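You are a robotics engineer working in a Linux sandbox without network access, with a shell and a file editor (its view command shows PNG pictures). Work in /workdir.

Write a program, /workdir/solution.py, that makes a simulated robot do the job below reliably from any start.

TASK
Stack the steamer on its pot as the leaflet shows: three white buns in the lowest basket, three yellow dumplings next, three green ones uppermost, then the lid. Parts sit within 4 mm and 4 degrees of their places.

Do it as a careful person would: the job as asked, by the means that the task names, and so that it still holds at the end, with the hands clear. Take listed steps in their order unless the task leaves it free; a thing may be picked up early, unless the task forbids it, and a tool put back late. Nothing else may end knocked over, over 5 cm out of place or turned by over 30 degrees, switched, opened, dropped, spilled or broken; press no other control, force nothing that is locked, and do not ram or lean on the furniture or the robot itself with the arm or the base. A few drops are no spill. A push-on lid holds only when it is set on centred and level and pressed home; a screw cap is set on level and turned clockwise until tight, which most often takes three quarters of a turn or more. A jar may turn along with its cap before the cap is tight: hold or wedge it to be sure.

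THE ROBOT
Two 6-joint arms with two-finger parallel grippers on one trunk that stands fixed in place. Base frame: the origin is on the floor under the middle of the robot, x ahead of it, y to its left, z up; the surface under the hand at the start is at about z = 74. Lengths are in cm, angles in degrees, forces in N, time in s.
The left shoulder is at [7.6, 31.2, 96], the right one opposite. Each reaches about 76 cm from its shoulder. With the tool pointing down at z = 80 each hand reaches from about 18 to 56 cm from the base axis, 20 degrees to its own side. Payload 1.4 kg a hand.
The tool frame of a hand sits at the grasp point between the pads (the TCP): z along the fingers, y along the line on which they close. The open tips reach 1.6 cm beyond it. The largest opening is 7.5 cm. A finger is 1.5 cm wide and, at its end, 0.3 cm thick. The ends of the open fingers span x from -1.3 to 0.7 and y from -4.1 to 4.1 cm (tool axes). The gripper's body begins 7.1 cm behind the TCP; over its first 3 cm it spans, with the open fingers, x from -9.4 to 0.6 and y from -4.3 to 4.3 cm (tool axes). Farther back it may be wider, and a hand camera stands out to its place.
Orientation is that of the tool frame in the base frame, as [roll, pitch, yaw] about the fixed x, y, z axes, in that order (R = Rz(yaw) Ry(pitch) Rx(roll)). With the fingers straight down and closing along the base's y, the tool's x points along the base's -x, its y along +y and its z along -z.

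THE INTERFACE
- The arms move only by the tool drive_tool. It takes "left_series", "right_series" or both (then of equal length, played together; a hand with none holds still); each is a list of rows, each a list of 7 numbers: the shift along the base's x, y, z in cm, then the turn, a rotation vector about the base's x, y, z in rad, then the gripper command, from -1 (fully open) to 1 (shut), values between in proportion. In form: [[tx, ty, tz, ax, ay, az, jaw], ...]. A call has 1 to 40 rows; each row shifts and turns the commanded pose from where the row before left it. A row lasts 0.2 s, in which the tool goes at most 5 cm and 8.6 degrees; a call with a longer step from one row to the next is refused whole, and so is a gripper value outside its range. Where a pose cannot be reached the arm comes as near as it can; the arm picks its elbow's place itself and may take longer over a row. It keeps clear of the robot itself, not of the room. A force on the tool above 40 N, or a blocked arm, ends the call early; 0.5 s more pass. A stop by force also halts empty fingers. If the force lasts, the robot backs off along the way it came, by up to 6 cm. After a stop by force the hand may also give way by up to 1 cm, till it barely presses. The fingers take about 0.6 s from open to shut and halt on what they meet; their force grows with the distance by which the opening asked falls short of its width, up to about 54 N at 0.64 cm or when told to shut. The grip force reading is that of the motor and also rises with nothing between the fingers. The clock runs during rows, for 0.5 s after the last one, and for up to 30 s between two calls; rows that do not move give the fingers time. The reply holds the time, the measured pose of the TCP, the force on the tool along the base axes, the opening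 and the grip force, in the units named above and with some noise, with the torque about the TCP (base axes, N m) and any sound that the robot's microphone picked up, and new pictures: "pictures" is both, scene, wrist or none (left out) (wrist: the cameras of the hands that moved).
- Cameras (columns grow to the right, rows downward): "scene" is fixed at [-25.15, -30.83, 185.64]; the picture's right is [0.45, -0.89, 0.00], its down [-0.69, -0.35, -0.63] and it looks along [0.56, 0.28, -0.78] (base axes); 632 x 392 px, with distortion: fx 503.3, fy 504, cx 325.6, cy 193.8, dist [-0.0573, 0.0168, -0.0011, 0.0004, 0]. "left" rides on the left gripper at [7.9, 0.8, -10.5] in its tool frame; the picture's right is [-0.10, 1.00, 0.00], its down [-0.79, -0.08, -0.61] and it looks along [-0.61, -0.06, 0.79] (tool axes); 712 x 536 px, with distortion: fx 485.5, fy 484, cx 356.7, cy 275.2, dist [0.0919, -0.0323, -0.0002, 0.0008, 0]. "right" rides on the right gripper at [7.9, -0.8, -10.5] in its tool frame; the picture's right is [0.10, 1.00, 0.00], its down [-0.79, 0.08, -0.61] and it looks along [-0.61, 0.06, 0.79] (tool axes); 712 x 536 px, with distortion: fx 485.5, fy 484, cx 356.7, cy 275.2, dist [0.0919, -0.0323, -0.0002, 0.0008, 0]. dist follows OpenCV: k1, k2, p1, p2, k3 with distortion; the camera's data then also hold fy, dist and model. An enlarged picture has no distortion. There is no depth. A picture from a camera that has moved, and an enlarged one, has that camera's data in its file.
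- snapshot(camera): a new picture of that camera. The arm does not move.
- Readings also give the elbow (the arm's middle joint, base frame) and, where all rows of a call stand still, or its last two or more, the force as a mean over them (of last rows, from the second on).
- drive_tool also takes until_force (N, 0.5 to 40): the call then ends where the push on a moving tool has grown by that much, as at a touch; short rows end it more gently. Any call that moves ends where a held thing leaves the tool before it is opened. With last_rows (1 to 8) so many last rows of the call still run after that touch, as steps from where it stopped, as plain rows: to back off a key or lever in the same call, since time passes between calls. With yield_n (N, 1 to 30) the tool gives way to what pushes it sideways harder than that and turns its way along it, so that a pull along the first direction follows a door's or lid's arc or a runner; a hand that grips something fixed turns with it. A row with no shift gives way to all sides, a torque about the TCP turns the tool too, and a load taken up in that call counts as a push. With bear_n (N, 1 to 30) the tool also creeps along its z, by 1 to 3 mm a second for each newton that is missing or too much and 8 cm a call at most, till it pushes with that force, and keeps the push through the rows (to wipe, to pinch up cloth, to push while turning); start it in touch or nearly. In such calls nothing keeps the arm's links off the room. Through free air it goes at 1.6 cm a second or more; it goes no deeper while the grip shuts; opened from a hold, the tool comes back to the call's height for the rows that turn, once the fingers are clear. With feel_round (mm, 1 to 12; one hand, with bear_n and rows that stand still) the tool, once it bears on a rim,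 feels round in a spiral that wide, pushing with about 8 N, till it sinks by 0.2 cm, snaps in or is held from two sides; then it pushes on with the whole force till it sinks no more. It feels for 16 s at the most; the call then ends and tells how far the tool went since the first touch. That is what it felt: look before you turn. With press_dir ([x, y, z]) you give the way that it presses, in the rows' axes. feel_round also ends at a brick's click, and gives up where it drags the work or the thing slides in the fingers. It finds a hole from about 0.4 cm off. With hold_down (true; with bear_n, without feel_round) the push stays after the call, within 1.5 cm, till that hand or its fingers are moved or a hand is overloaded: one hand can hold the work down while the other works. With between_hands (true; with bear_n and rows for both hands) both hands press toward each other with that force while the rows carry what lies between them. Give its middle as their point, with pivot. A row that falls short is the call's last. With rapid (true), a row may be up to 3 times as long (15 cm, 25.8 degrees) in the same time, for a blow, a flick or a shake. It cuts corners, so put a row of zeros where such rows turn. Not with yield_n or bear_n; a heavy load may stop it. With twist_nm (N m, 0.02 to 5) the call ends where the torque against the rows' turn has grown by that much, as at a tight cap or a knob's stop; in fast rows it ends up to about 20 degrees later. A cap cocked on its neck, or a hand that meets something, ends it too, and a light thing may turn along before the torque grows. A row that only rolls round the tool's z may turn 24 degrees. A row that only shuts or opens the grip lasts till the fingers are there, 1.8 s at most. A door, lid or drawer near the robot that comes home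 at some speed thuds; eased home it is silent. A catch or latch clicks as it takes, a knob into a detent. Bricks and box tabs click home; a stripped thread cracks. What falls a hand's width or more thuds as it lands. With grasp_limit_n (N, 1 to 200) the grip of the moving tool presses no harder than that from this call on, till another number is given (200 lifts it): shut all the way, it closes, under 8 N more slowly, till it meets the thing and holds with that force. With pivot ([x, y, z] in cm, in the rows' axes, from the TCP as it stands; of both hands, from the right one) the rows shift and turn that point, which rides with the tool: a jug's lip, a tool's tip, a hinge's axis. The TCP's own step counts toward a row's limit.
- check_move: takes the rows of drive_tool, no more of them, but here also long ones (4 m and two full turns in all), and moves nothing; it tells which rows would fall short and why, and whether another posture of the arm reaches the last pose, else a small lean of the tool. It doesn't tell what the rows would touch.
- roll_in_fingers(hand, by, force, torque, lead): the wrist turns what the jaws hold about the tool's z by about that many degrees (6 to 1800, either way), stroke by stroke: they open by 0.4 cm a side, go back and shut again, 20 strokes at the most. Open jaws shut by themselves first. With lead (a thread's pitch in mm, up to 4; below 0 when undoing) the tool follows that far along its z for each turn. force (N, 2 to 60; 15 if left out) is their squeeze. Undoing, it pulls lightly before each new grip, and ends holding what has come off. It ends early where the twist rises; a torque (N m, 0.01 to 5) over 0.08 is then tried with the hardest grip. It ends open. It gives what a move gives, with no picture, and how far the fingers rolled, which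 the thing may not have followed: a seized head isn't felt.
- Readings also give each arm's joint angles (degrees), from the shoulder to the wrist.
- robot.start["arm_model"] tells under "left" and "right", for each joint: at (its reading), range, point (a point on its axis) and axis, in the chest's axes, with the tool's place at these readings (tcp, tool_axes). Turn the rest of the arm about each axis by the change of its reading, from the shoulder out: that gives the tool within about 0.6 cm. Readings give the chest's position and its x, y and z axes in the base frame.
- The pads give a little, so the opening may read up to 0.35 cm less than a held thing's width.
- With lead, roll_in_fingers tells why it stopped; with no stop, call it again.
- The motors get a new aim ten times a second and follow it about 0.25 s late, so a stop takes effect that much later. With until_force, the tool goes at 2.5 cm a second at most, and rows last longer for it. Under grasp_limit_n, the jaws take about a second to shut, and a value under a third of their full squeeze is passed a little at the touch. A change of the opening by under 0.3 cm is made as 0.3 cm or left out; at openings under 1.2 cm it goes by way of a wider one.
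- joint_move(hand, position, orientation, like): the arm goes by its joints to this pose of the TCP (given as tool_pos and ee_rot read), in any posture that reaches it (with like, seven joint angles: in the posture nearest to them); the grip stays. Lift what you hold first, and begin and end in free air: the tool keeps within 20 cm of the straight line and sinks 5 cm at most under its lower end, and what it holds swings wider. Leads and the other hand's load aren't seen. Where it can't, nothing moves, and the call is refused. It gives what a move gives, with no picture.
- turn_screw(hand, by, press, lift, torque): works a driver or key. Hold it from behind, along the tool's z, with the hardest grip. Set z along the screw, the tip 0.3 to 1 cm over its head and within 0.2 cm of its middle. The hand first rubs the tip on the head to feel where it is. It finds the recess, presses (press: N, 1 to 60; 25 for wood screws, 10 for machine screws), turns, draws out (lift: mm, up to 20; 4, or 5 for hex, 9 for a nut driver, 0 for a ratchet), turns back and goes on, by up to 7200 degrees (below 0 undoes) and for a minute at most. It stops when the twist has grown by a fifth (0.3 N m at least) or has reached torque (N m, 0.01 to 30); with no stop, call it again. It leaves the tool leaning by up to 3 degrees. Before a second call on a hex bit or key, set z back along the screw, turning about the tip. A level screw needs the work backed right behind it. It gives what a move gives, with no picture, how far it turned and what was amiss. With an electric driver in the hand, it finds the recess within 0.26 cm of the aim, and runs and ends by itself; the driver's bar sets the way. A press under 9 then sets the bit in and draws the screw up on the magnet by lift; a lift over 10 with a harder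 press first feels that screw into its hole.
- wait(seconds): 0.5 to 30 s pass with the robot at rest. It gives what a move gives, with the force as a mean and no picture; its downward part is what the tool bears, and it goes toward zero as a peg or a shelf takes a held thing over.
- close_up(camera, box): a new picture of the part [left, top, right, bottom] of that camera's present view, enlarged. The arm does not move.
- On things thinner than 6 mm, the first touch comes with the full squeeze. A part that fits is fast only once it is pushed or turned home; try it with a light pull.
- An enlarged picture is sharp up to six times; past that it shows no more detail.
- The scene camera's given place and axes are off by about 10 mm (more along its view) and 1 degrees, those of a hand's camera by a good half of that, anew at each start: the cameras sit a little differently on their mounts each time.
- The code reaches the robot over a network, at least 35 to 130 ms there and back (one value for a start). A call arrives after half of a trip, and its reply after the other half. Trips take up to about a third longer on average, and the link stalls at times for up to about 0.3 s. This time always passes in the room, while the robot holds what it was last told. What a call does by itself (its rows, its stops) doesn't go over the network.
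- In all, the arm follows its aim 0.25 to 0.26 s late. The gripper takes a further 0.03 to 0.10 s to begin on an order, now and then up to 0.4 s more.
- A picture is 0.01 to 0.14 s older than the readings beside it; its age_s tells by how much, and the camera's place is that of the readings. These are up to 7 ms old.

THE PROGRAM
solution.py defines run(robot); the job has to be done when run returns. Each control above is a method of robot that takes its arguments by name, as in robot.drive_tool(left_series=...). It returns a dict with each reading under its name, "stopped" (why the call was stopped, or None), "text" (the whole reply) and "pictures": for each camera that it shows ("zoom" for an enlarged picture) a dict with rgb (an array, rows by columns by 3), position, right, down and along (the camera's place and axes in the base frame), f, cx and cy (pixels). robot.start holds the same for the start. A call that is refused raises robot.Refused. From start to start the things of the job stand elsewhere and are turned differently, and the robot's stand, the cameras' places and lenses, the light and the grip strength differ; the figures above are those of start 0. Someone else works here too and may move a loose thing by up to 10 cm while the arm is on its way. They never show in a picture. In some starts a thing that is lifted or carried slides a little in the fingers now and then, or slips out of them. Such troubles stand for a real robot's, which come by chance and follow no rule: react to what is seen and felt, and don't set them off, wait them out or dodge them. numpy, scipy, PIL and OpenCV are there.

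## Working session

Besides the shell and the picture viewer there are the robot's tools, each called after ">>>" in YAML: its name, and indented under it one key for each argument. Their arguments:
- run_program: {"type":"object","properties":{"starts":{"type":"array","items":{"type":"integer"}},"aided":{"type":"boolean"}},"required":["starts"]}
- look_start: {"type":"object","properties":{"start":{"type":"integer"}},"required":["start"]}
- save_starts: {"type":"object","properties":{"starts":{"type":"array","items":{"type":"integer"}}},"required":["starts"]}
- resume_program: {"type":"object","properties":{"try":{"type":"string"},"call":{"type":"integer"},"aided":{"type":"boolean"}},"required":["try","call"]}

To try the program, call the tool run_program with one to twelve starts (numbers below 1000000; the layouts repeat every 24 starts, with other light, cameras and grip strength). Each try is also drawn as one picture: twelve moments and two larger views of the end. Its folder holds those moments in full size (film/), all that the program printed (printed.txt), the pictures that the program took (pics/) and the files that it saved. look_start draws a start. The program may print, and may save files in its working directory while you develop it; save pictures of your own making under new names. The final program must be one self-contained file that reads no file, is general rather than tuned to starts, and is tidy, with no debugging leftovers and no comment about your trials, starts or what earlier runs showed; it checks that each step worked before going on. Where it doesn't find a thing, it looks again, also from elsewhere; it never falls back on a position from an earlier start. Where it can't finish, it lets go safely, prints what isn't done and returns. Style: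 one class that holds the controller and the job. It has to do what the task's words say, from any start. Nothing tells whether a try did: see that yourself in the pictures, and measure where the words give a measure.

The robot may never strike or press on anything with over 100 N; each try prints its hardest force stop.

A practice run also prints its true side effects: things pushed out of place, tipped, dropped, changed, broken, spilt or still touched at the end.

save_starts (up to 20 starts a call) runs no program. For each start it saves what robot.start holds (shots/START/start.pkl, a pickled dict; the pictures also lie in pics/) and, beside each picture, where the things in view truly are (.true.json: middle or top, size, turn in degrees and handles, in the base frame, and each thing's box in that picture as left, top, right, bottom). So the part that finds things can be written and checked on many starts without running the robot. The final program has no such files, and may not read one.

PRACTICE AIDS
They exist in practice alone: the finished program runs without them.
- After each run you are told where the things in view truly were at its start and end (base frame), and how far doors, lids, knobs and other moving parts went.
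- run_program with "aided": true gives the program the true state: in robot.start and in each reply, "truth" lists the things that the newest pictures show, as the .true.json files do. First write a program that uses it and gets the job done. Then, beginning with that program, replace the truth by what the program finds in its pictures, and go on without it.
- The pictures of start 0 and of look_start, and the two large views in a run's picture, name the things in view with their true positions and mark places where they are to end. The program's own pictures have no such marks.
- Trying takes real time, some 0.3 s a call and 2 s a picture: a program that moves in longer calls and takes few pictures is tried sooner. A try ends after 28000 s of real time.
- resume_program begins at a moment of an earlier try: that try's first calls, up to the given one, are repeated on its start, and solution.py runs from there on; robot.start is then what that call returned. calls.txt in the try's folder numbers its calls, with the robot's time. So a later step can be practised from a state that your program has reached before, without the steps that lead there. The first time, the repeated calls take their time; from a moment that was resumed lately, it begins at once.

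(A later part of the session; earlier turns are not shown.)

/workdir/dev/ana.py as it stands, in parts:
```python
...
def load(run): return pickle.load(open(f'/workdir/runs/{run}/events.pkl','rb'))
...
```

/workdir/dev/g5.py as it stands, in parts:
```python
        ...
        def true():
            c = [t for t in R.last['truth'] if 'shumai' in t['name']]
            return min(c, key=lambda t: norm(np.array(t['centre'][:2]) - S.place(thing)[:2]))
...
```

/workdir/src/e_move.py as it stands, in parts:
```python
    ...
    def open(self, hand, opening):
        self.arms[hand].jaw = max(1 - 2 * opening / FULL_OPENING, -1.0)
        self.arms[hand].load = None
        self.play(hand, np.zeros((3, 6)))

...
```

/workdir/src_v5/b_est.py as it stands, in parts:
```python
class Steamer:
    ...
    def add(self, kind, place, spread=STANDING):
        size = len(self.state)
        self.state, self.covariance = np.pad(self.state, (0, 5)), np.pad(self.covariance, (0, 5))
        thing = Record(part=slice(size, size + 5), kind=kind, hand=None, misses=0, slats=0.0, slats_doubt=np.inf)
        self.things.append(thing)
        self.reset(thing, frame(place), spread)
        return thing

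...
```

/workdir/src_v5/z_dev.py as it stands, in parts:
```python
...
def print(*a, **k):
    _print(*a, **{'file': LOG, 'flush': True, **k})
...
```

```bash
cd /workdir; cat src/f_job.py
```

```text
    # ------------------------------------------------------------ surveying
    def survey(self):
        """Look over the table from both sides, learn the arms' errors and find all parts."""
        views = []
        for hand in HANDS:
            self.drive(hand, [inverse(hand, tool_pose(*PARKED[hand]))[0]], 4.0)
        for hand in HANDS:
            for pose in SURVEY[hand]:
                self.drive(hand, [inverse(hand, tool_pose(*pose))[0]], 4.0)
                views.append(self.look(hand))
            self.drive(hand, [inverse(hand, tool_pose(*PARKED[hand]))[0]], 4.0)
        self.take_stock(views)
        self.take_pot(views if self.of_kind("pot") else self.seek("pot"))
        self.recover()
        self.find_board()
        self.homes = [(thing.kind, self.place(thing)) for thing in self.things if thing.kind != "pot"]

    def take_stock(self, views):
        now = self.posture
        for hand in HANDS:
            self.learn_fingertips([view for view in views if view.hand == hand])
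        self.rough_in(views)
        self.covariance *= 3
        for hand in HANDS:
            self.learn_fingertips([view for view in views if view.hand == hand])
        for view in views:
            self.enter(view)
        for kind, count in PARTS.items():
            self.discover(kind, views, count)
        for view in views:
            self.study(view)
        self.assume(now)

    def take_pot(self, views):
        """Make the pot that these views show the base of the stack. The leaflet stands behind it."""
        self.base.thing, now = self.of_kind("pot")[0], self.posture
        self.handles = self.read_handles(views, self.base.thing)
        if self.leaflet is None:
            self.leaflet = frame(self.place(self.base.thing), self.handles * UP) @ frame((0, -LEAFLET_BEHIND, 0))
        before = apply(inv(self.leaflet), [self.place(self.base.thing)])[0, 1]
        self.leaflet = self.leaflet @ frame((0, min(before - SHAPES["pot"].radius, 0), 0))
        self.assume(now)

    def of_kind(self, kind):
        return [thing for thing in self.things if thing.kind == kind]

    def lose(self, thing):
        """Strike off a thing that is not where it was thought to be."""
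        self.last_places[thing.kind] = self.place(thing)
        self.things.remove(thing)
        for slot in (self.base, *self.slots):
            if slot.thing is thing:
                slot.thing = None

    def seek(self, kind):
        """Look for a missing part: round the place where it was, then all over the table. Returns the views."""
        targets = [(np.array([x, y, TABLE]), np.inf) for x, y in SEARCH_PLACES]
        if kind in self.last_places:
            place = self.last_places.pop(kind)
            below = [self.place(t)[2] for t in self.things if norm((self.place(t) - place)[:2]) < WALL]
            targets[:0] = [(np.array([*place[:2], max(below, default=TABLE) + 2]), 16)] * 3
        views = []
        for target, reach in targets:
            last = views[-1].hand if views else None
            hand = min(HANDS, key=lambda name: norm(target - shoulder(name)) + 15 * (name == last))
            try:
                self.travel(hand, self.viewpoint(hand, target, 60, unlike=[view.pose[:3, 3] for view in views]))
            except Setback as setback:
                print(setback)
                continue
            views.append(self.look(hand))
            now = self.posture
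            found = len(views) > 1 and self.discover(kind, views, PARTS[kind] - len(self.of_kind(kind)), target, reach)
            for view in views if found else ():
                self.study(view)
            self.assume(now)
            if found:
                return views
        raise Setback(f"a {kind} is not to be found")

    # ------------------------------------------------------------ the leaflet
    def lay_out(self):
        """The leaflet's steps, each a list of slots to fill."""
        def slot(kind, below, offset=(0, 0, 0)):
            lift = 5.8 if kind in LAYERS else FOOT + 3.0
            self.slots.append(Record(kind=kind, below=below, offset=offset, lift=lift, thing=None, tries=0))
            return self.slots[-1]

        steps, below = [], self.base
        for kind in LAYERS:
            below = slot("basket", below)
            steps += [[below], [slot(kind, below, RING * level(angle)) for angle in (-90, 30, 150)]]
        return steps + [[slot("lid", below)]]

    def slot_places(self, slot):
        """Where a slot's part belongs, as told by the part below it and as told by the pot."""
        below = slot.below.thing
        middle = self.place(below) + (FLOOR if slot.kind in LAYERS else SHAPES[below.kind].height - FOOT) * UP
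        turn = wrap(self.slat_bearing(below) - self.handles, 180) if below.kind == "basket" else 0
        bases = frame([middle, (*self.place(self.base.thing)[:2], middle[2])], np.outer(self.handles + np.r_[turn, 0], UP))
        return apply(bases, [slot.offset])[:, 0]

    def slot_pose(self, slot):
        """The pose to aim at: between the two places, as far as the play of a seat allows."""
        near, far = self.slot_places(slot)
        play = np.inf if slot.kind in LAYERS else 0.12
        return frame(near + unit(far - near) * min(0.5 * norm(far - near), play), self.handles * UP)

    def misfit(self, slot):
        """How far a slot's part is off: sideways, in height, in tilt and in the turn of its slats."""
        pose = self.pose(slot.thing)
        off = pose[:3, 3] - self.slot_places(slot)
        turn = wrap(self.slat_bearing(slot.thing) - self.handles, 180) if slot.kind == "basket" else 0
        return np.array([norm(off[:, :2], axis=1).max(), abs(off[0, 2]), np.degrees(norm(pose[:2, 2])), abs(turn)])

    def is_right(self, slot):
        """Whether a placed part is to stay. The limits widen with each new try."""
        limits = np.array(SOFT_LIMITS if slot.kind in LAYERS else LIMITS)
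        return (self.misfit(slot) < limits * (0.9 + 0.1 * slot.tries)).all()

    def seat(self, slot):
        """Learn from a basket's being seated: it is level, at a known height over the part below."""
        def seating(state):
            return (inv(self.pose(slot.below.thing, state)) @ self.pose(slot.thing, state))[..., 2, [0, 1, 3]]

        if slot.kind == "basket":
            height = SHAPES[slot.below.kind].height - FOOT
            self.correct(seating, np.array([0, 0, height]), np.diag([0.003, 0.003, 0.02]) ** 2)

    # ------------------------------------------------------------ picking and placing
    def lift_for(self, thing):
        """How far above its grip the hand must be to clear a thing, and the basket that it may lie in."""
        within = any(norm((self.place(thing) - self.place(basket))[:2]) < WALL for basket in self.of_kind("basket"))
        return 5.8 if within and thing.kind in LAYERS else LIFT

    def confirm(self, hand, thing):
        """Look whether a thing and its loose neighbours are still where they were."""
        self.look(hand)
        for other in self.things:
            loose = other is thing or not (self.is_placed(other) or self.riders(other))
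            if loose and other.misses and norm(self.place(other) - self.place(thing)) < 15:
                self.lose(other)
                raise Setback(f"a {other.kind} is no longer where it was")

    def inspect(self, thing, hands):
        """Measure how a thing lies in the hand, where it may have slid."""
        self.loosen(thing, CARRIED)
        seen = [thing in self.look(hand).seen for hand in hands]
        if thing.misses and not any(seen):
            raise Setback(f"the {thing.kind} is not seen in the {thing.hand} hand")

    def pick(self, thing, plan):
        hand, lift, hold = plan.hand, self.lift_for(thing), HOLDS[thing.kind]

        def goal(height):
            return self.over(hand, self.pose(thing) @ plan.grip, height)

        self.open(hand, plan.opening)
        self.travel(hand, self.reach(hand, goal(lift)))
        thing.misses = 0
        self.confirm(hand, thing)
        self.settle(hand, goal(lift), ROUGH, tries=3)
        self.arms[hand].retreat = lift
        self.slide(hand, goal(0.9))
        self.confirm(hand, thing)
        self.settle(hand, goal(0), GRASPING, hovering=True)
        self.settle(hand, goal(0), GRASPING)
        if norm(step(self.tool(hand), goal(0))[:3]) > 0.6:
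            raise Setback(f"the {hand} hand does not get to the {thing.kind}")
        width = self.close(hand, thing.kind)
        print("closed", thing.kind, width, step(self.tool(hand), goal(0)).round(2))  # DEV
        if not hold.widths[0] < width < hold.widths[1]:
            self.open(hand, plan.opening)
            self.loosen(thing, NUDGED)
            raise Setback(f"the fingers missed the {thing.kind}")
        self.take_up(thing, plan)
        if thing.kind in LAYERS:
            self.look(hand)
        held = self.own_pose(thing)
        self.withdraw(hand)
        if self.posture[hand].opening < width - 0.25:
            self.inspect(thing, (hand,))
            if norm(step(held, self.own_pose(thing))[:3]) > 1:
                raise Setback(f"the {thing.kind} hangs too loosely in the {hand} hand")

    def take_up(self, thing, plan):
        """Hand a thing over to the fingers, which have drawn it to their middle."""
        arm = self.arms[plan.hand]
        for slot in self.slots:
            if slot.thing is thing:
                slot.thing = None
        held = inv(self.tool(plan.hand)) @ self.pose(thing) @ plan.tipping
        held[1, 3] -= (held @ inv(plan.tipping) @ plan.grip)[1, 3]
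        self.reset(thing, held, SLID if thing.kind == "basket" else (0.08, 0.05, 0.08, 2, 2), plan.hand)
        thing.slats_doubt += 4 ** 2
        arm.load = thing
        if thing.kind in LAYERS:
            depth = np.r_[0.06 * (inv(held) @ self.mount(plan.hand))[:3, 3], 0, 0, 0]
            self.forget(arm.errors["illusion"], np.diag(ARM_ERRORS["illusion"][1]) ** 2 + np.outer(depth, depth))

    def put(self, thing, slot, post):
        """Carry the held thing to its slot and let go there, while the other hand watches from its post."""
        hand, observer = thing.hand, OTHER[thing.hand]

        def goal(height):
            return self.over(hand, frame(lead) @ self.slot_pose(slot) @ setting @ inv(self.own_pose(thing)), height)

        def settle(height, tolerance, **options):
            return self.settle(hand, goal(height), tolerance, self.own_pose(thing)[:3, 3], **options)

        def sunk():
            return self.sunk(hand, goal(0), self.own_pose(thing)[:3, 3])

        def lower(leeway):
            for _ in range(3):
                if sunk()[1] > self.posture[hand].joints[1] + 0.3:
                    self.drive(hand, [sunk()], 0.3)
                landing = self.tool(hand, joints=sunk()) @ self.own_pose(thing)
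                if norm(step(self.slot_pose(slot), landing)[:2]) > leeway:
                    break

        def inspect(*hands):
            self.inspect(thing, hands)
            if slot.below.thing.misses and not self.riders(slot.below.thing):
                self.look(observer)
            if slot.below.thing.misses > 1:
                raise Setback(f"the {slot.below.kind} is no longer where it was")

        setting, lead = self.plan_setting(thing, slot), np.zeros(3)
        for _ in range(3):
            self.travel(hand, self.reach(hand, goal(slot.lift + 0.5)))
            post = self.stand_by(observer, slot, goal(0), post)
            inspect(hand, observer)
            setting = self.plan_setting(thing, slot)
            if norm(step(self.tool(hand), goal(slot.lift))) < 10:
                break
        settle(slot.lift, ROUGH)
        self.arms[hand].retreat = slot.lift
        if thing.kind in LAYERS:
            self.slide(hand, goal(1.0))
            settle(0, AIMING, hovering=True)
            gap = self.clearance(hand, sunk()[None], HOLDS[thing.kind].loose)[0]
            setting[2, 3] = min(setting[2, 3] + np.clip(RIM_GAP - gap, 0, DROPS[1]), DROPS[-1])
            print("   gap %.2f drop %.2f" % (gap, setting[2, 3]))  # DEV
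            settle(0, AIMING, hovering=True, tries=3)
            lower(np.inf)
            settle(0, SETTING, tries=3)
        else:
            for _ in range(4):
                self.slide(hand, goal(FOOT + 0.8))
                inspect(observer)
                setting = self.plan_setting(thing, slot)
                settle(0, SEATING, hovering=True)
                lower(0.22)
                self.inspect(thing, (observer,))
                error = step(self.slot_pose(slot), self.pose(thing))
                turn = wrap(self.slat_bearing(thing) - self.handles, 180) if thing.kind == "basket" else 0
                print("seated?", error.round(2), round(turn, 1))  # DEV
                if error[2] < 0.45 and norm(error[:2]) < 0.2 and abs(turn) < 1.5:
                    break
                lead[:2] -= 0.4 * np.clip(error[:2], -0.3, 0.3)
        self.release(hand, self.slot_pose(slot)[2, 3], slot)

    def release(self, hand, height, slot=None):
        """Let go of what a hand holds, which then rests at a height, and draw the hand away."""
        thing = self.arms[hand].load
        self.hand_over(thing, height, slot)
        joints = self.solve(hand, np.array([self.tool(hand), *self.way_out(hand)]))[0]
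        openings = HOLDS[thing.kind].loose + np.array([0.8, 0.4, 0])
        gaps = np.array([self.clearance(hand, joints, opening, thing).min() for opening in openings])
        self.open(hand, openings[np.argmax(gaps > min(gaps[-1] - 0.03, 0.45))])
        print("   release", self.robot.n, gaps.round(2), self.posture[hand].opening)  # DEV
        self.withdraw(hand)

    def hand_over(self, thing, height, slot):
        self.leave(thing, height, (0.15, 0.15, 0.03, 0.5, 0.5) if thing.kind in LAYERS else (0.2, 0.2, 0.25, 2, 2))
        thing.slats_doubt += 2 ** 2
        if slot:
            slot.thing = thing
            slot.tries += 1
            self.loosen(slot.below.thing, (0.04, 0.04, 0, 0, 0))

    def way_out(self, hand):
        """Poses by which empty fingers leave a thing: back along their length, then up."""
        back = self.tool(hand) @ frame((0, 0, -1.5))
        return self.over(hand, back, 1.2), self.over(hand, back, self.arms[hand].retreat)

    def withdraw(self, hand):
        """Take the hand up out of what it is in."""
        arm = self.arms[hand]
        if arm.retreat:
            poses = [self.over(hand, self.tool(hand), arm.retreat)] if arm.load else self.way_out(hand)
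            arm.retreat = 0
            self.slide(hand, *poses)

    def watch(self, hand, post):
        """Bring a hand's camera to a post, with the fingers out of its view."""
        if abs(self.posture[hand].joints - post).max() > 5:
            self.travel(hand, post)
        if self.arms[hand].jaw > -1:
            self.open(hand, FULL_OPENING)

    def stand_by(self, observer, slot, end, post=None):
        """Watch a slot from a post that is clear of the other hand, which lets go there in the pose end."""
        hand = OTHER[observer]
        busy = [self.solve(hand, self.over(hand, end, height))[0] for height in (0, slot.lift + 0.5)]
        if post is None or self.clearance(observer, post[None], FULL_OPENING, other=busy)[0] < 1.5:
            target = self.place(slot.below.thing) + 7 * UP
            post = self.viewpoint(observer, target, 22 if slot.kind in LAYERS else 50, busy)
        self.watch(observer, post)
        return post

    def put_aside(self, hand):
        """Set what a hand holds down on a free place where such a part has stood."""
        thing = self.arms[hand].load
        homes = [place for kind, place in self.homes if (kind in LAYERS) == (thing.kind in LAYERS) and all(
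            norm((self.place(other) - place)[:2]) > 0.97 * (SHAPES[other.kind].radius + SHAPES[thing.kind].radius)
            for other in self.things if other is not thing)]
        places = frame(np.reshape(homes, (-1, 1, 3)), np.outer(np.arange(0, 360, 10), UP)).reshape(-1, 4, 4)
        poses = frame(0.25 * UP) @ places @ inv(self.own_pose(thing))
        merits = self.rate(hand, poses, HOLDS[thing.kind].loose, LIFT)
        merits -= 0.02 * norm(places[:, :3, 3] - self.place(thing), axis=1)
        if not np.isfinite(merits).any():
            raise Setback(f"there is no place to set the {thing.kind} down")
        best = merits.argmax()
        self.travel(hand, self.reach(hand, self.over(hand, poses[best], LIFT)))
        self.arms[hand].retreat = LIFT
        self.slide(hand, self.over(hand, poses[best], 0.8))
        self.settle(hand, poses[best], SETTING)
        self.release(hand, places[best, 2, 3])
        self.loosen(thing, NUDGED)

    # ------------------------------------------------------------ the job
    def choose(self, slot):
        """The part for a slot, and the plan for it. One that has strayed into the basket comes first."""
        free = [slot.thing] if slot.thing else [t for t in self.of_kind(slot.kind) if not self.is_placed(t)]
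        strays = [thing for thing in free if norm((self.place(thing) - self.place(self.base.thing))[:2]) < WALL]
        options = []
        for thing in sorted(strays or free, key=lambda t: -self.place(t)[1]):
            plan = self.plan(thing, slot)
            options.append((plan.merit, thing, plan))
            print("plan", thing.kind, self.place(thing).round(1), plan.hand, round(plan.merit, 2), round(plan.opening, 1),  # DEV
                  "tilt", np.degrees(np.arccos(-plan.end[2, 2])).round(), "incline", np.degrees(np.arcsin(plan.end[2, 1])).round(), "lean", norm(step(np.eye(4), plan.tipping)[3:]).round(),  # DEV
                  "heads", bearing((self.pose(thing) @ plan.grip)[:3, 2]).round(), bearing(plan.end[:3, 2]).round())  # DEV
            if plan.merit > 0.8:
                break
        merit, thing, plan = max(options, key=lambda option: option[0])
        if not np.isfinite(merit):
            raise Setback(f"no hold was found for a {slot.kind}")
        return thing, plan

    def fill(self, slot):
        self.recover()
        thing, plan = self.choose(slot)
        post = self.stand_by(OTHER[plan.hand], slot, plan.end)
        self.pick(thing, plan)
        self.put(thing, slot, post)

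    def review(self, slots):
        """Look at the parts of a step with both cameras, until each has been seen twice."""
        things = [slot.thing for slot in slots]
        target = np.mean([self.place(thing) for thing in things], 0) + 3 * UP
        hands = sorted(HANDS, key=lambda hand: norm(self.tool(hand)[:3, 3] - target))
        views = []
        for hand in hands * 2:
            with suppress(Setback):
                steepness = 70 if slots[0].kind in LAYERS else 55
                self.watch(hand, self.viewpoint(hand, target, steepness, unlike=[view.pose[:3, 3] for view in views]))
                views.append(self.look(hand))
                for thing in things:
                    if thing.misses and not any(thing in view.seen for view in views):
                        self.loosen(thing, SLID)
                        self.study(views[-1])
            sightings = [sum(thing in view.seen for view in views) for thing in things]
            if min(sightings) >= 2:
                break
        for slot in slots: print("reviewed", slot.kind, self.misfit(slot).round(2), sightings)  # DEV
        for thing, count in zip(things, sightings):
            if not count:
                if thing.misses:
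                    self.lose(thing)
                raise Setback(f"the {thing.kind} is not seen at its place")

    def free_hands(self):
        for hand in HANDS:
            self.withdraw(hand)
            if self.arms[hand].load:
                self.put_aside(hand)

    def recover(self):
        """Get ready for a pick: the hands are free, and all parts are known."""
        self.free_hands()
        for thing in list(self.things):
            if thing.misses > 1 and not self.is_placed(thing) and not self.riders(thing):
                self.lose(thing)
        for kind, count in PARTS.items():
            while len(self.of_kind(kind)) < count:
                views = self.seek(kind)
                if kind == "pot":
                    self.take_pot(views)

    def complete(self, slots):
        """Do one step of the leaflet, and mend it until it is right."""
        for _ in range(8 + 2 * len(slots)):
            try:
                for slot in slots:
                    if not slot.thing:
                        self.fill(slot)
                self.free_hands()
                self.review(slots)
                wrong = [slot for slot in slots if not self.is_right(slot)]
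                if not wrong:
                    self.seat(slots[0])
                    return
                for slot in wrong:
                    self.fill(slot)
            except Setback as setback:
                print(setback)
        raise Setback(f"the step with the {slots[0].kind} did not succeed")

    def run(self):
        steps, done = self.lay_out(), []
        try:
            self.survey()
            for slots in steps:
                self.complete(slots)
                done += [slot for slot in slots if (self.misfit(slot) < TASK_LIMITS).all()]
        except (Setback, self.robot.Refused) as trouble:
            print("Stopped:", trouble)
        try:
            self.free_hands()
            for hand in HANDS:
                self.travel(hand, inverse(hand, tool_pose(*PARKED[hand]))[0])
        except (Setback, self.robot.Refused) as trouble:
            print("The hands are not parked:", trouble)
        undone = [slot.kind for slot in self.slots if slot not in done]
        print("Not in place: " + ", ".join(undone) if undone else "The steamer is stacked.")


def run(robot):
    Steamer(robot).run()
```

```bash
cd /workdir/dev; cat wid2.py; cat ana.py; cat ../src/z_dev.py; ls ../ | head -50; ls ../runs 2>/dev/null | tail -30
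```

```text
from ana import *
rows=[]
for d in sorted(sum((glob.glob(f'/workdir/runs/{b}_*') for b in sys.argv[1].split(',')),[])):
    run=d.split('/')[-1]
    try: start,EV=load(run)
    except Exception: continue
    F={e[1]:e for e in EV if e[0]=='feel'}
    ups=[e for e in EV if e[0]=='op' and e[2]=='take_up']; ends=[e[1] for e in EV if e[0]=='op' and e[2] in('hand_over','lose')]
    for e in ups:
        tid=e[3][0][1]; kind,_,hand=e[4][tid]
        if kind not in sys.argv[2].split(','): continue
        g=e[3][1][1]['grip']
        end=min([n for n in ends if n>e[1]],default=max(F))
        w=np.array([F[n][3][hand][:2] for n in range(e[1],end+1) if n in F])
        jumps=[(i+1,w[i,0],w[i,1],w[i+1,0],w[i+1,1]) for i in range(len(w)-1) if abs(w[i+1,0]-w[i,0])>0.12]
        rows.append((abs(np.degrees(np.arcsin(g[2,1]))),np.degrees(np.arccos(-g[2,2])),run[:3]+' '+run[9:],w[0,0],w[:,1].mean(),jumps[:2]))
for r in sorted(rows,key=lambda r:(round(r[0]),r[3])): print('inc %.0f tilt %.0f %s w%.2f f%.1f'%r[:5],*['| %d: %.2f/%.1f>%.2f/%.1f'%j for j in r[5]])
import sys,pickle,glob,numpy as np
from numpy.linalg import norm
np.set_printoptions(precision=2,suppress=True,linewidth=200)
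IDEAL=np.array([(63.3,3.9)])+3.65*np.array([(np.cos(a),np.sin(a)) for a in np.radians([-45,75,195])])
def load(run): return pickle.load(open(f'/workdir/runs/{run}/events.pkl','rb'))
def final(run):
    start,EV=load(run); out=[]
    last={}
    for e in EV:
        if e[0]=='truth':
            for k in ('bun','shumai','green','basket','lid'):
                ts=[t for t in e[3] if t[0]==k and norm(np.array(t[1:3])-(63.3,3.9))<7]
                for t in ts:
                    if k in('basket','lid'): last[k,round((t[3]-82.1)/5)]=t
                    elif abs(t[3]-{'bun':82.1,'shumai':87,'green':92}[k])<.6: last[k,norm(IDEAL-t[1:3],axis=1).argmin()]=t
    s=''
    for L,k in enumerate(('bun','shumai','green')):
        b=last.get(('basket',L))
        if not b: continue
        o=np.array(b[1:3])-(63.3,3.9); s+=' B%.2f'%norm(o)
        for i in range(3):
            t=last.get((k,i))
            if t:
                d=np.array(t[1:3])-IDEAL[i]; s+=' %s(%+.2f,%+.2f)%s%s'%(k[0],*d,'!' if max(norm(d),norm(d-o))>.35 else ' ','T%d'%t[5] if t[5]>3 else '')
            else: s+=' -'
    print(run[9:].ljust(3),s)
if __name__=='__main__':
    for d in sorted(glob.glob(f'/workdir/runs/{sys.argv[1]}_*')): final(d.split('/')[-1])


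# ======================================================================== DEV
import pickle, time, traceback
np.set_printoptions(precision=2, suppress=True, linewidth=190)
KIND = {'steamer pot': 'pot', 'steamer basket': 'basket', 'steamer lid': 'lid', 'pork bun': 'bun', 'shumai dumpling': 'shumai', 'cabbage dumpling': 'green'}
LOG = open('dev.log', 'w')
def log(*a):
    print(*a, file=LOG, flush=True)
_print = print
def print(*a, **k):
    _print(*a, **{'file': LOG, 'flush': True, **k})
def overlay(v):
    im = v.rgb[..., ::-1].copy()
    cs, _ = cv2.findContours(v.clear, cv2.RETR_LIST, cv2.CHAIN_APPROX_SIMPLE); cv2.drawContours(im, cs, -1, (255, 128, 0), 1)
    for th, sup, odd, n, px, f in getattr(v, 'log', []):
        for u, k in zip(px, f): cv2.circle(im, tuple((u * 16).astype(int).tolist()), 14, (0, 0, 255) if k else (255, 0, 255), -1, cv2.LINE_AA, 4)
        cv2.putText(im, '%s %.2f %.0f' % (th.kind[:2], sup, odd), tuple((px.mean(0) - (35, 0)).astype(int).tolist()), 0, .5, (255, 0, 0) if sup > .55 and odd < 40 else (0, 255, 255), 2)
    return im
EV = []
def pack(S, x):
    if isinstance(x, list): return [pack(S, y) for y in x]
    if isinstance(x, dict): return {k: pack(S, y) for k, y in x.items()}
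    if isinstance(x, Record):
        if hasattr(x, 'soft'): return ('view', x.n)
        if hasattr(x, 'part'): return ('thing', x.id)
        if hasattr(x, 'below'): return ('slot', [i for i, o in enumerate(S.slots) if o is x][0])
        return ('record', dict(x.__dict__))
    return x
def op(name):
    def method(self, *a):
        self.depth += 1; packed = [pack(self, x) for x in a] if self.depth == 1 else None
        try: return getattr(Show, name)(self, *a)
        finally:
            self.depth -= 1
            if not self.depth: EV.append(('op', self.robot.n, name, packed, None if name == 'assume' else {t.id: (t.kind, self.place(t), t.hand) for t in self.things}))
    return method
class Spy:
    def __init__(s, robot):
        s.r = robot; s.start = robot.start; s.Refused = robot.Refused; s.n = 0; s.truth = None; s.clock = 0; s.last = robot.start
    def __getattr__(s, name):
        def call(**k):
            r = getattr(s.r, name)(**k); s.n += 1
            if name == 'snapshot': s.truth = r.get('truth')
            if r.get('truth'): EV.append(('truth', s.n, name, [(KIND.get(t['name'], t['name']), *t['centre'], t.get('yaw', 0), t.get('tilt', 0)) for t in r['truth']]))
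            if 'left_grip_force' in r: EV.append(('feel', s.n, r['clock'], {h: (r[h + '_gripper_width'], r[h + '_grip_force'], *r[h + '_wrist_force']) for h in HANDS}))
            if r.get('stopped') or 'heard' in r.get('text', '').lower() or 'sound' in r.get('text', '').lower(): print('EVENT', s.n, r.get('stopped'), [l for l in r['text'].split('\n') if 'sound' in l.lower() or 'heard' in l.lower()])
            if 'clock' in r: s.clock = r['clock']; s.last = r
            return r
        return call
class Show(Steamer):
    shots = 0; moves = []; depth = 0; ids = 0
    def add(self, *a):
        t = super().add(*a); self.ids += 1; t.id = self.ids; return t
    pot = property(lambda self: self.base.thing)
    def develop(self, hand, picture):
        v = super().develop(hand, picture); v.rgb = np.asarray(picture['rgb']); v.truth = self.robot.truth; v.n = self.robot.n
        EV.append(('view', v.n, hand, {k: x for k, x in picture.items() if k != 'rgb'})); return v
    def true_of(self, v, th):
        c = [t for t in v.truth or [] if KIND.get(t['name']) == th.kind]
        mid = apply(self.pose(th), [(0, 0, SHAPES[th.kind].height / 2)])[0]
        if not c: return None, mid
        t = min(c, key=lambda t: norm(np.array(t['centre']) - mid - getattr(self, 'gauge', 0)))
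        return (t if norm(np.array(t['centre']) - mid) < 6 else None), mid
    def study(self, v):
        v.log = []
        super().study(v)
        if self.pot is not None:
            im = overlay(v); cv2.imwrite('v%03d.jpg' % v.n, im, [cv2.IMWRITE_JPEG_QUALITY, 85])
            s = []
            t, mid = self.true_of(v, self.pot)
            if t: self.gauge = np.array(t['centre']) - mid
            for th, sup, odd, n, px, f in v.log:
                x = '%s%s %.2f/%.0f' % (th.kind[:2], '*' if th.hand else '', sup, odd) + ('' if any(th is o for o in v.seen) else ' MISS')
                t, mid = self.true_of(v, th)
                if t and (th.hand or norm(mid[:2] - self.place(self.pot)[:2]) < 8 or norm(mid - self.tool(v.hand)[:3, 3]) < 10):
                    x += ' e%s tl%.0f/%s' % ((mid + getattr(self, 'gauge', 0) - t['centre']).round(2), np.degrees(np.arccos(min(1, self.pose(th)[2, 2]))), t['tilt'])
                    s.append(x)
                elif 'MISS' in x or not v.truth and th.hand: s.append(x)
            for b, ang, share, cnt in getattr(v, 'slats', []):
                t, mid = self.true_of(v, b)
                rd = bearing(self.pose(b)[:3, :3] @ level(ang))
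                s.append('sl%s %.1f sh%.2f n%d est %.1f' % ('*' if b.hand else '', wrap(rd - (t['yaw'] if t else self.handles), 180), share, cnt, wrap(self.slat_bearing(b) - (t['yaw'] if t else self.handles), 180)))
            v.slats = []
            print('   look', v.n, v.hand[0], 't%.0f' % self.robot.clock, len(v.seen), '|', ' | '.join(s))
        return v
    def drive(self, hand, path, pace):
        q0 = self.posture[hand].joints; a0 = self.arms[hand].aim
        super().drive(hand, path, pace)
        self.moves.append(dict(hand=hand, q0=q0, a0=a0, path=np.array(path), q=self.posture[hand].joints, aim=self.arms[hand].aim, n=self.robot.n, load=self.arms[hand].load and self.arms[hand].load.kind, held=self.arms[hand].load and self.own_pose(self.arms[hand].load)))
    def settle(self, hand, goal, tolerance, point=(0, 0, 0), **k):
        def err(): return step(self.tool(hand, joints=self.sunk(hand, goal, point) if k.get('hovering') else None) @ frame(point), goal @ frame(point))
        n = self.robot.n; e0 = err()
        ok = super().settle(hand, goal, tolerance, point, **k)
        print('   settle' + 'H' * k.get('hovering', 0), self.robot.n, ok, self.robot.n - n, e0, '->', err())
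        return ok
    def take_pot(self, views):
        super().take_pot(views); print('handles %.1f' % self.handles)
class Dev(Show):
    def is_right(self, slot):
        return super().is_right(slot) or NO_MENDING
NO_MENDING = False
for name in ('assume', 'study', 'take_stock', 'take_pot', 'find_board', 'discover', 'take_up', 'hand_over', 'loosen', 'lose', 'seat'): setattr(Dev, name, op(name))
def run(robot):
    S = Dev(Spy(robot)); t0 = time.process_time()
    try:
        EXPERIMENT(S) if 'EXPERIMENT' in globals() else S.run()
    except Exception:
        print(traceback.format_exc()); _print(traceback.format_exc()[-600:])
    pickle.dump(S.moves, open('moves.pkl', 'wb'))
    start = {k: x for k, x in robot.start.items() if k != 'pictures'}; start['pictures'] = {c: {k: x for k, x in p.items() if k != 'rgb'} for c, p in robot.start['pictures'].items()}
    pickle.dump((start, EV), open('events.pkl', 'wb'))
    print('END', S.robot.n, S.robot.clock)
    _print('calls', S.robot.n, 'clock', S.robot.clock, 'cpu %.0f' % (time.process_time() - t0))
dev
mk.sh
pics
runs
shots
solution.py
src
src_v1
src_v2
src_v3
src_v4
src_v5
start0
031_start26
031_start29
031_start30
031_start31
031_start32
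031_start33
031_start34
031_start35
031_start36
031_start37
031_start38
031_start46
032_start10
032_start15
032_start19
032_start2
032_start6
032_start8
033_start25
033_start27
033_start28
033_start31
033_start32
033_start34
033_start36
033_start39
033_start40
033_start41
033_start42
033_start43
```

```bash
cd /workdir/runs; ls | cut -c1-3 | uniq -c | tail -14 | tr '\n' ' '; echo; for d in 02[4-9]_* 03*; do n=$(grep -c "slipped out" $d/dev.log 2>/dev/null); if [ "$n" != "0" ]; then echo "$d: $(grep -h -E 'slipped out|^EVENT' $d/dev.log | cut -c1-110 | head -5 | tr '\n' ';')"; fi; done | cut -c1-420; ls 033_start36 | grep -v '^v' 
```

```text
     12 020       1 021       1 022       1 023       4 024      12 025       1 026       1 027      12 028      12 029       4 030      12 031       6 032      12 033 
026_start0: 
027_start0: 
029_start1: EVENT 383 stopped in row 8 (left hand): the held thing left the tool; the commanded pose is now the measured o;the shumai slipped out of the left hand;
029_start22: EVENT 396 stopped in row 12 (right hand): the held thing left the tool; the commanded pose is now the measured;the basket slipped out of the right hand;
029_start7: EVENT 624 stopped in row 9 (left hand): the held thing left the tool; the commanded pose is now the measured o;the green slipped out of the left hand;
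031_start36: EVENT 108 stopped in row 17 (left hand): the held thing left the tool; the commanded pose is now the measured ;the bun slipped out of the left hand;EVENT 455 stopped in row 9 (left hand): the held thing left the tool; the commanded pose is now the measured o;the shumai slipped out of the left hand;
033_start39: EVENT 110 stopped in row 12 (left hand): the held thing left the tool; the commanded pose is now the measured ;the bun slipped out of the left hand;EVENT 535 stopped in row 8 (left hand): the held thing left the tool; the commanded pose is now the measured o;the green slipped out of the left hand;
033_start43: EVENT 100 stopped in row 9 (left hand): the held thing left the tool; the commanded pose is now the measured o;the bun slipped out of the left hand;EVENT 350 stopped in row 6 (left hand): the held thing left the tool; the commanded pose is now the measured o;
calls.txt
dev.log
events.pkl
film
film.png
moves.pkl
pics
printed.txt
solution.pygrep: 026_start0/dev.log: No such file or directory
grep: 027_start0/dev.log: No such file or directory
```

```bash
cd /workdir/dev; cat rep.py; cat tr.py; cat g5.py
```

```text
"""Offline replay of a try's events with the present estimator."""
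import os; os.environ['OMP_NUM_THREADS']=os.environ['OPENBLAS_NUM_THREADS']='1'
import sys, pickle, glob, time, builtins
SRC=os.environ.get('SRC','/workdir/src')
src=''.join(open(f).read() for f in sorted(glob.glob(SRC+'/[a-y]_*.py')))
for pair in filter(None,os.environ.get('SUB','').split('@@')):
    a,b=pair.split('=>'); assert a in src,a; src=src.replace(a,b)
exec(src); cv2.setNumThreads(1)
np.set_printoptions(precision=2,suppress=True,linewidth=200)
z=open('/workdir/src/z_dev.py').read(); exec(z[z.index('def overlay'):z.index('EV = []')])
say=builtins.print
def print(*a,**k): pass
POT=np.array([63.3,3.9,74])
class Done(Exception): pass
def save(S,f):
    T=S.T; S.T=None; pickle.dump(S.__dict__,open(f,'wb')); S.T=T
def replay(run,hook=None,upto=10**9,state=None):
    d=f'/workdir/runs/{run}/'; start,EV=pickle.load(open(d+'events.pkl','rb'))
    files=[f for f in sorted(glob.glob(d+'pics/*.png'),key=lambda f:int(os.path.basename(f).split('_')[0])) if '/000_' not in f]
    S=Steamer(Record(start=start)); S.steps=S.lay_out(); V={}; places={}; S.T={e[1]:e[3] for e in EV if e[0]=='truth'}; S.run_name=run
    def un(x):
        if isinstance(x,list): return [un(y) for y in x]
        if isinstance(x,dict): return {k:un(y) for k,y in x.items()}
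        if isinstance(x,tuple) and len(x)==2 and isinstance(x[0],str):
            if x[0]=='view': return V[x[1]]
            if x[0]=='slot': return S.slots[x[1]]
            if x[0]=='record': return Record(**x[1])
            if x[0]=='thing':
                k,p,h=places[x[1]]; return min(S.of_kind(k),key=lambda t:norm(S.place(t)-p)+50*(t.hand!=h))
        return x
    first=0
    if state:
        T=S.T; S.__dict__.update(pickle.load(open(state,'rb'))); S.T=T; first=S.at; places=S.known; files=files[sum(e[0]=='view' for e in EV[:first]):]
    for S.at,e in list(enumerate(EV))[first:]:
        if e[1]>upto: break
        S.n=e[1]; S.known=places
        if e[0]=='view':
            p=dict(e[3]); p['rgb']=cv2.imread(files.pop(0))[...,::-1].copy(); v=V[e[1]]=S.develop(e[2],p); v.rgb=p['rgb']; v.n=e[1]
            for k in sorted(V)[:-14]: del V[k]
        elif e[0]=='op':
            a=un(e[3])
            if e[2]=='study': a[0].log=[]
            if hook: hook(S,'before',e[2],a)
            getattr(S,e[2])(*a)
            if e[2] in('hand_over','lose'):
                for arm in S.arms.values():
                    if arm.load is a[0]: arm.load=None
            if e[4]: places=e[4]
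            if hook: hook(S,'after',e[2],a)
    return S
def err(S,t,n=None):
    """estimate minus truth of a thing's middle, with the pot as the gauge"""
    mid=apply(S.pose(t),[(0,0,SHAPES[t.kind].height/2)])[0]-S.place(S.base.thing)+POT
    for m in range(n or S.n,(n or S.n)-3,-1):
        c=[np.array(x[1:4]) for x in S.T.get(m,[]) if x[0]==t.kind and norm(np.array(x[1:4])-mid)<3]
        if c: return mid-min(c,key=lambda x:norm(x-mid))
    return np.full(3,np.nan)
def batch(fn,pattern):
    from multiprocessing import Pool
    runs=[d.split('/')[-1] for p in pattern.split(',') for d in sorted(glob.glob(f'/workdir/runs/{p}'))]
    with Pool(os.cpu_count()) as P: return dict(zip(runs,P.map(fn,runs,1)))
from ana import *
run,lo,hi,kinds=sys.argv[1],int(sys.argv[2]),int(sys.argv[3]),sys.argv[4].split(',')
start,EV=load(run)
M={m['n']:m for m in pickle.load(open(f'/workdir/runs/{run}/moves.pkl','rb'))}
F={e[1]:e for e in EV if e[0]=='feel'}
for e in EV:
    if e[0]=='truth' and lo<=e[1]<=hi:
        s=' '.join('%s(%.1f %.1f %.1f t%d)'%(t[0][:2],*t[1:4],t[5]) for t in e[3] if t[0] in kinds and norm(np.array(t[1:3])-(63.3,3.9))<9)
        m=M.get(e[1])
        if m: s+=' %s want %s got %s F%s'%(m['hand'][0],(m['path'][-1]-m['q0']).round(1),(m['q']-m['q0']).round(1),np.round(F[e[1]][3][m['hand']][2:],0))
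        print(e[1],e[2][:4],s)

def EXPERIMENT(S):
    R = S.robot; out = []
    group = int(R.start['left_tool_pos'][0] * 100 + R.start['right_tool_pos'][1] * 100) % 4
    S.lay_out(); S.survey()
    S.has_lost_load = lambda hand: False
    for i, thing in enumerate(sorted(S.of_kind('shumai'), key=lambda t: -S.place(t)[1])):
        strategy = 'abcd'[(group + i) % 4]
        limit, roll = dict(a=(5, -10), b=(4, -10), c=(4, 0), d=(4, -10))[strategy]
        best = None
        for hand in HANDS:
            grips = body_grip('shumai', np.arange(0, 360, 6.0), 36, roll)
            m = S.rate(hand, S.pose(thing) @ grips, 6, LIFT, thing)
            if best is None or m.max() > best[0]: best = m.max(), hand, grips[m.argmax()]
        _, hand, grip = best
        def true():
            c = [t for t in R.last['truth'] if 'shumai' in t['name']]
            return min(c, key=lambda t: norm(np.array(t['centre'][:2]) - S.place(thing)[:2]))
        shift = np.zeros(3)
        goal = lambda h: S.over(hand, frame(shift) @ S.pose(thing) @ grip, h)
        def note(tag):
            t = true(); r = R.last
            c.append((tag, r[hand + '_gripper_width'], r[hand + '_grip_force'], S.tool(hand)[2, 3] - t['centre'][2], t['tilt'], r['clock'], R.n))
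        S.open(hand, 6); S.travel(hand, S.reach(hand, goal(LIFT))); S.look(hand); S.settle(hand, goal(LIFT), ROUGH, tries=3)
        S.slide(hand, goal(0.9)); S.look(hand); first = np.array(true()['centre'])
        print('strategy', strategy, first)
        for k in range(14):
            c = []; out.append((strategy, i, c))
            try:
                shift = (np.array(true()['centre']) - first) * (1, 1, 0)
                if norm(shift) > 1.5 or true()['tilt'] > 20: break
                S.settle(hand, goal(0), (0.25, 0.25, 0.25, 4, 4, 4), tries=3)
                S.arms[hand].jaw = 1.0
                S.play(hand, np.zeros((18, 6)), grasp_limit_n=limit); note('close')
                if strategy == 'b':
                    S.play(hand, np.zeros((3, 6)), grasp_limit_n=2); note('then')
                if strategy == 'd':
                    S.arms[hand].jaw = 1 - 2 * (S.posture[hand].opening - 0.1) / 7.5
                    S.play(hand, np.zeros((3, 6))); note('then')
                down = S.posture[hand].joints
                S.slide(hand, S.over(hand, S.tool(hand), LIFT)); note('up')
                S.drive(hand, [down], 0.8); note('down')
                S.open(hand, 6)
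            except Setback as s:
                note('setback'); S.open(hand, 6)
            if min(x[1] for x in c) < 2.75 and min(x[1] for x in c) > 1: break
        S.open(hand, 6); S.arms[hand].retreat = LIFT; S.withdraw(hand)
        pickle.dump(out, open('grips.pkl', 'wb'))
```

```bash
cd /workdir/dev; grep -n -A28 "EVENT 110" ../runs/033_start39/dev.log | cut -c1-200; echo ......; grep -n -A30 "EVENT 535" ../runs/033_start39/dev.log | cut -c1-200; cat tile.py
```

```text
65:EVENT 110 stopped in row 12 (left hand): the held thing left the tool; the commanded pose is now the measured one ['heard: thud']
66-SHORT 110 stopped in row 12 (left hand): the held thing left the tool; the commanded pose is now the measured one []
67-the bun slipped out of the left hand
68-   viewpoint l merit -0.7 heading -32 slant 60.0 span 29 roll 30.0
69-   route l -9 0 0 ends [6.4 6. ] least 6.0
70-   look 115 l t224 6 | ba 0.90/4 e[ 0.04 -0.02 -0.  ] tl0/0 | sl 0.8 sh0.82 n1280 est 0.2 | sl -0.0 sh0.92 n7156 est -0.0
71-   viewpoint l merit -1.1 heading 40 slant 60.0 span 29 roll -30.0
72-   route l -9 0 0 ends [6.  5.8] least 4.9
73-   look 119 l t233 4 | sl 0.1 sh0.91 n8033 est -0.0
74-discover bun [57.65 22.95 75.2 ] 0.68 2 0
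75-   look 115 l t233 7 | ba 0.90/3 e[ 0.05 -0.02 -0.  ] tl0/0 | sl 0.7 sh0.82 n1276 est 0.2 | sl -0.1 sh0.92 n7155 est -0.0
76-   look 119 l t233 5 | sl 0.1 sh0.91 n8028 est -0.0
77-plan bun [57.6 22.9 75.2] left 1.53 6.9 tilt 57.0 incline 0.0 lean 0.0 heads -72.0 -63.0
78-   viewpoint r merit -1.1 heading 7 slant 22.0 span 29 roll 60.0
79-   route l 0 0 0 ends [5.6 2.2] least 2.2
80-   look 124 l t250 6 | gr 0.82/4 e[-0.12 -0.13 -0.05] tl0/0 | bu 0.55/7 e[ 0.44  0.04 -0.01] tl0/146
81-   settle 124 True 0 [ 0.02 -0.06 -0.13 -0.35  0.35  0.23] -> [ 0.02 -0.06 -0.13 -0.35  0.35  0.23]
82-   look 127 l t254 3 | gr 0.92/1 e[-0.11 -0.12 -0.05] tl0/0 | bu 0.59/11 e[0.42 0.02 0.  ] tl0/146
83-   settleH 128 True 1 [ 0.42 -0.02  0.    0.36 -0.34  0.19] -> [-0.09 -0.12  0.   -0.23  0.98  0.07]
84-   settle 130 True 2 [-0.44 -0.16 -0.93 -0.34  2.06  0.06] -> [ 0.08  0.07 -0.07 -1.51  0.22 -0.03]
85-closed bun 3.71 [ 0.21  0.07  0.01 -1.69 -0.39 -0.21]
86-   look 133 l t266 3 | gr 1.00/0 e[-0.11 -0.12 -0.06] tl0/0 | bu* 0.93/14 e[0.01 0.03 0.07] tl1/146
87-   setting merit 0.98 [  0.   0.   0.   0.   0. -33.] held [   1.36   -0.14    1.62  -75.85 -106.12   41.07]
88-   route l 2 0 0 ends [1.3 2.1] least 1.3
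89-   look 138 l t276 2 | ba 0.96/14 e[ 0.04 -0.03 -0.01] tl0/0 | bu* 0.68/6 e[0.13 0.01 0.38] tl6/149
90-   look 140 r t278 3 | ba 0.95/7 e[ 0.04 -0.03 -0.01] tl0/0 | bu* 0.64/5 e[ 0.2  -0.02  0.55] tl5/149 | sl 0.2 sh0.69 n4692 est 0.1
91-   setting merit 0.83 [  0.   0.   0.   0.   0. -33.] held [   1.25   -0.24    1.53  -75.32 -104.93   41.26]
92-   settle 141 True 1 [-0.02 -0.09 -0.93 -0.45 -0.22  0.17] -> [-0.09 -0.08  0.24 -0.59 -0.49  0.21]
93-   settleH 144 True 2 [ 0.18 -0.08  0.    0.25  0.11  0.3 ] -> [-0.01  0.01  0.    0.02  0.57  0.06]
......
379:EVENT 535 stopped in row 8 (left hand): the held thing left the tool; the commanded pose is now the measured one []
380-SHORT 535 stopped in row 8 (left hand): the held thing left the tool; the commanded pose is now the measured one []
381-the green slipped out of the left hand
382-   viewpoint l merit -0.5 heading -1 slant 60.0 span 29 roll 0.0
383-   route l -9 0 0 ends [8.1 8.2] least 7.8
384-   look 540 l t1058 0 | 
385-   viewpoint l merit -0.7 heading -61 slant 60.0 span 29 roll 0.0
386-   route l -9 0 0 ends [8.3 9.2] least 8.3
387-   look 544 l t1063 1 | 
388-discover green [58.35 11.4  74.  ] 0.68 2 0
389-   look 540 l t1063 1 | 
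390-   look 544 l t1063 2 | 
391-plan green [58.6 11.3 74. ] left -inf 6.3 tilt 39.0 incline -15.0 lean 0.0 heads -0.0 -39.0
392-no hold was found for a green
393-plan green [58.6 11.3 74. ] left -inf 6.3 tilt 39.0 incline -15.0 lean 0.0 heads -0.0 -39.0
394-no hold was found for a green
395-plan green [58.6 11.3 74. ] left -inf 6.3 tilt 39.0 incline -15.0 lean 0.0 heads -0.0 -39.0
396-no hold was found for a green
397-plan green [58.6 11.3 74. ] left -inf 6.3 tilt 39.0 incline -15.0 lean 0.0 heads -0.0 -39.0
398-no hold was found for a green
399-plan green [58.6 11.3 74. ] left -inf 6.3 tilt 39.0 incline -15.0 lean 0.0 heads -0.0 -39.0
400-no hold was found for a green
401-plan green [58.6 11.3 74. ] left -inf 6.3 tilt 39.0 incline -15.0 lean 0.0 heads -0.0 -39.0
402-no hold was found for a green
403-plan green [58.6 11.3 74. ] left -inf 6.3 tilt 39.0 incline -15.0 lean 0.0 heads -0.0 -39.0
404-no hold was found for a green
405-plan green [58.6 11.3 74. ] left -inf 6.3 tilt 39.0 incline -15.0 lean 0.0 heads -0.0 -39.0
406-no hold was found for a green
407-plan green [58.6 11.3 74. ] left -inf 6.3 tilt 39.0 incline -15.0 lean 0.0 heads -0.0 -39.0
408-no hold was found for a green
409-plan green [58.6 11.3 74. ] left -inf 6.3 tilt 39.0 incline -15.0 lean 0.0 heads -0.0 -39.0
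import sys, cv2, numpy as np
def tile(ims, cols, scale=1.0):
    ims=[cv2.resize(i,None,fx=scale,fy=scale,interpolation=cv2.INTER_AREA) if scale!=1 else i for i in ims]
    H=max(i.shape[0] for i in ims);W=max(i.shape[1] for i in ims)
    ims=[cv2.copyMakeBorder(i,0,H-i.shape[0],0,W-i.shape[1],0) for i in ims]
    while len(ims)%cols: ims.append(ims[0]*0)
    return np.vstack([np.hstack(ims[k:k+cols]) for k in range(0,len(ims),cols)])
if __name__=='__main__':
    out=sys.argv[1]; cols=int(sys.argv[2]); sc=float(sys.argv[3])
    ims=[]
    for f in sys.argv[4:]:
        i=cv2.imread(f); cv2.putText(i,f.split('/')[-1][:-4],(5,22),0,0.7,(0,255,255),2); ims.append(i)
    cv2.imwrite(out,tile(ims,cols,sc))
```

```bash
cd /workdir/dev; cat > drops.py <<'EOF'
from ana import *
for run in sys.argv[1:]:
    start,EV=load(run)
    seen=set()
    for e in EV:
        if e[0]=='truth':
            for t in e[3]:
                key=(t[0],round(t[1]/2),round(t[2]/2),round(t[5]/20))
                if t[5]>35 and key not in seen:
                    seen.add(key); print(run,e[1],t[0],np.round(t[1:],1))
EOF
python3 drops.py 029_start1 029_start7 029_start22 031_start36 033_start36 033_start39 033_start43 033_start25 033_start27 | head -60; python3 - <<'EOF'
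import json,glob
f=glob.glob('/workdir/shots/*/pics/*scene*.true.json')+glob.glob('/workdir/shots/*/*scene*.true.json')
print(f[:1]); d=json.load(open(f[0])); print(json.dumps(d)[:1500])
EOF
```

```text
031_start36 108 bun [ 74.5  32.8  75.7 138.  147. ]
031_start36 230 bun [ 60.2   3.3  88.9 108.  147. ]
031_start36 238 bun [ 60.4   2.9  83.5 116.  149. ]
031_start36 455 shumai [53.5  6.3 75.4 44.  91. ]
033_start36 372 shumai [ 59.8  23.5  77.  154.   91. ]
033_start39 110 bun [ 57.2  22.6  76.9 -74.  146. ]
033_start39 136 bun [ 65.8   1.4  88.4 -62.  149. ]
033_start39 535 green [57.6 11.9 76.8 17.  43. ]
033_start25 310 shumai [ 34.5   5.7  76.8 157.   91. ]
033_start25 316 shumai [ 33.6   3.3  75.7  95.  160. ]
033_start27 432 shumai [  24.9   19.     3.1 -118.    93. ]
033_start27 433 shumai [  32.    15.6    1.5 -114.    91. ]
['/workdir/shots/3/pics/000_scene.true.json']
{"time_s": 0.0, "things": [{"name": "steamer pot", "centre": [63.3, 3.9, 77.0], "size": [21.3, 16.6, 6.0], "yaw": -135.0, "tilt": 0, "foot_top_z": [74.0, 80.0], "box": [238, 156, 301, 216]}, {"name": "steamer basket", "centre": [75.1, 40.1, 76.9], "size": [15.8, 15.8, 5.8], "yaw": -137.0, "tilt": 0, "foot_top_z": [74.0, 79.8], "box": [184, 285, 263, 366]}, {"name": "pork bun", "centre": [61.9, 22.7, 76.9], "size": [4.6, 4.6, 3.4], "yaw": -95.0, "tilt": 0, "foot_top_z": [75.2, 78.6], "box": [271, 240, 290, 259]}, {"name": "pork bun", "centre": [43.0, 12.6, 76.9], "size": [4.6, 4.6, 3.4], "yaw": 105.0, "tilt": 0, "foot_top_z": [75.2, 78.6], "box": [341, 199, 358, 216]}, {"name": "pork bun", "centre": [56.1, 16.9, 76.9], "size": [4.6, 4.6, 3.4], "yaw": -15.0, "tilt": 0, "foot_top_z": [75.2, 78.6], "box": [293, 217, 311, 235]}, {"name": "steamer basket", "centre": [79.0, 20.0, 76.9], "size": [15.8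, 15.8, 5.8], "yaw": -138.0, "tilt": 0, "foot_top_z": [74.0, 79.8], "box": [174, 212, 244, 280]}, {"name": "shumai dumpling", "centre": [37.2, 6.8, 76.8], "size": [3.7, 3.6, 3.2], "yaw": -175.0, "tilt": 0, "foot_top_z": [75.2, 78.4], "box": [361, 184, 375, 192]}, {"name": "shumai dumpling", "centre": [60.4, 30.0, 76.8], "size": [3.7, 3.6, 3.2], "yaw": -135.0, "tilt": 0, "foot_top_z": [75.2, 78.4], "box": [281, 265, 297, 285]}, {"name": "shumai dumpling", "centre": [50.3, 11.1, 76.8], "size": [3.7, 3.6, 3.2], "yaw": 65.0, "tilt": 0, "foot_top_z": [75.2, 78.4], "box": [314, 196, 329, 213]}
```

```bash
cd /workdir/dev; grep -n -A14 "EVENT 108" ../runs/031_start36/dev.log | grep look | cut -c1-100;  grep -n -A24 "EVENT 455" ../runs/031_start36/dev.log | grep -E "look|disc" | cut -c1-100; grep -n -A44 "EVENT 372" ../runs/033_start36/dev.log | grep -E "look|disc" | cut -c1-100; ls ../runs/033_start39/pics | head -8; ls ../runs/033_start39/v1[0-3]*
```

```text
63-   look 113 l t204 4 | ba 0.87/3 e[-0.04  0.03  0.  ] tl0/0 | sl -0.2 sh0.82 n1877 est -0.8 | sl 
66-   look 117 r t209 2 | ba 0.89/3 e[-0.04  0.04  0.  ] tl0/0 | sl -1.2 sh0.89 n9450 est -0.9 | sl 
69-   look 121 l t220 4 | ba 0.94/2 e[-0.04  0.04  0.01] tl0/0 | sl -0.9 sh0.84 n2970 est -0.9 | sl 
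72-   look 125 l t226 6 | ba 0.83/1 e[-0.04  0.05  0.01] tl0/0 | sl -1.3 sh0.91 n5126 est -1.0
310-   look 460 l t852 4 | sl -0.3 sh0.92 n4271 est -0.3
313-   look 464 r t858 4 | ba 0.90/12 e[-0.07  0.03 -0.02] tl0/0 | sh 0.94/1 e[-0.16  0.06 -0.03] tl
316-   look 468 l t864 5 | sh 0.97/2 e[-0.1   0.07 -0.02] tl0/0
319-   look 472 l t869 6 | sl 0.0 sh0.88 n4045 est -0.3
322-   look 476 r t878 5 | sl -0.1 sh0.90 n2112 est -0.3
325-   look 480 l t882 2 | 
328-   look 484 l t888 0 | 
247-   look 384 l t730 0 | sh 0.38/13 MISS | sh 0.38/7 MISS
251-   look 388 l t735 2 | 
254-   look 392 l t741 3 | 
257-   look 397 l t752 1 | 
260-   look 401 l t758 3 | 
263-   look 405 r t764 5 | sl -0.2 sh0.92 n4003 est -0.4
266-   look 409 l t769 1 | 
269-   look 413 l t775 0 | 
272-   look 417 r t783 2 | ba 0.99/6 e[ 0.02 -0.03 -0.01] tl0/0 | sl -1.2 sh0.88 n10002 est -1.1
275-   look 421 l t790 1 | ba 0.77/12 e[ 0.04 -0.04 -0.  ] tl0/0
278-   look 425 r t799 5 | sl -0.4 sh0.91 n10617 est -0.4
281-   look 429 l t806 2 | 
000_left.json
000_left.png
000_right.json
000_right.png
000_scene.json
000_scene.png
006_left.json
006_left.png
../runs/033_start39/v102.jpg
../runs/033_start39/v107.jpg
../runs/033_start39/v115.jpg
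../runs/033_start39/v119.jpg
../runs/033_start39/v124.jpg
../runs/033_start39/v127.jpg
../runs/033_start39/v133.jpg
../runs/033_start39/v138.jpg
```

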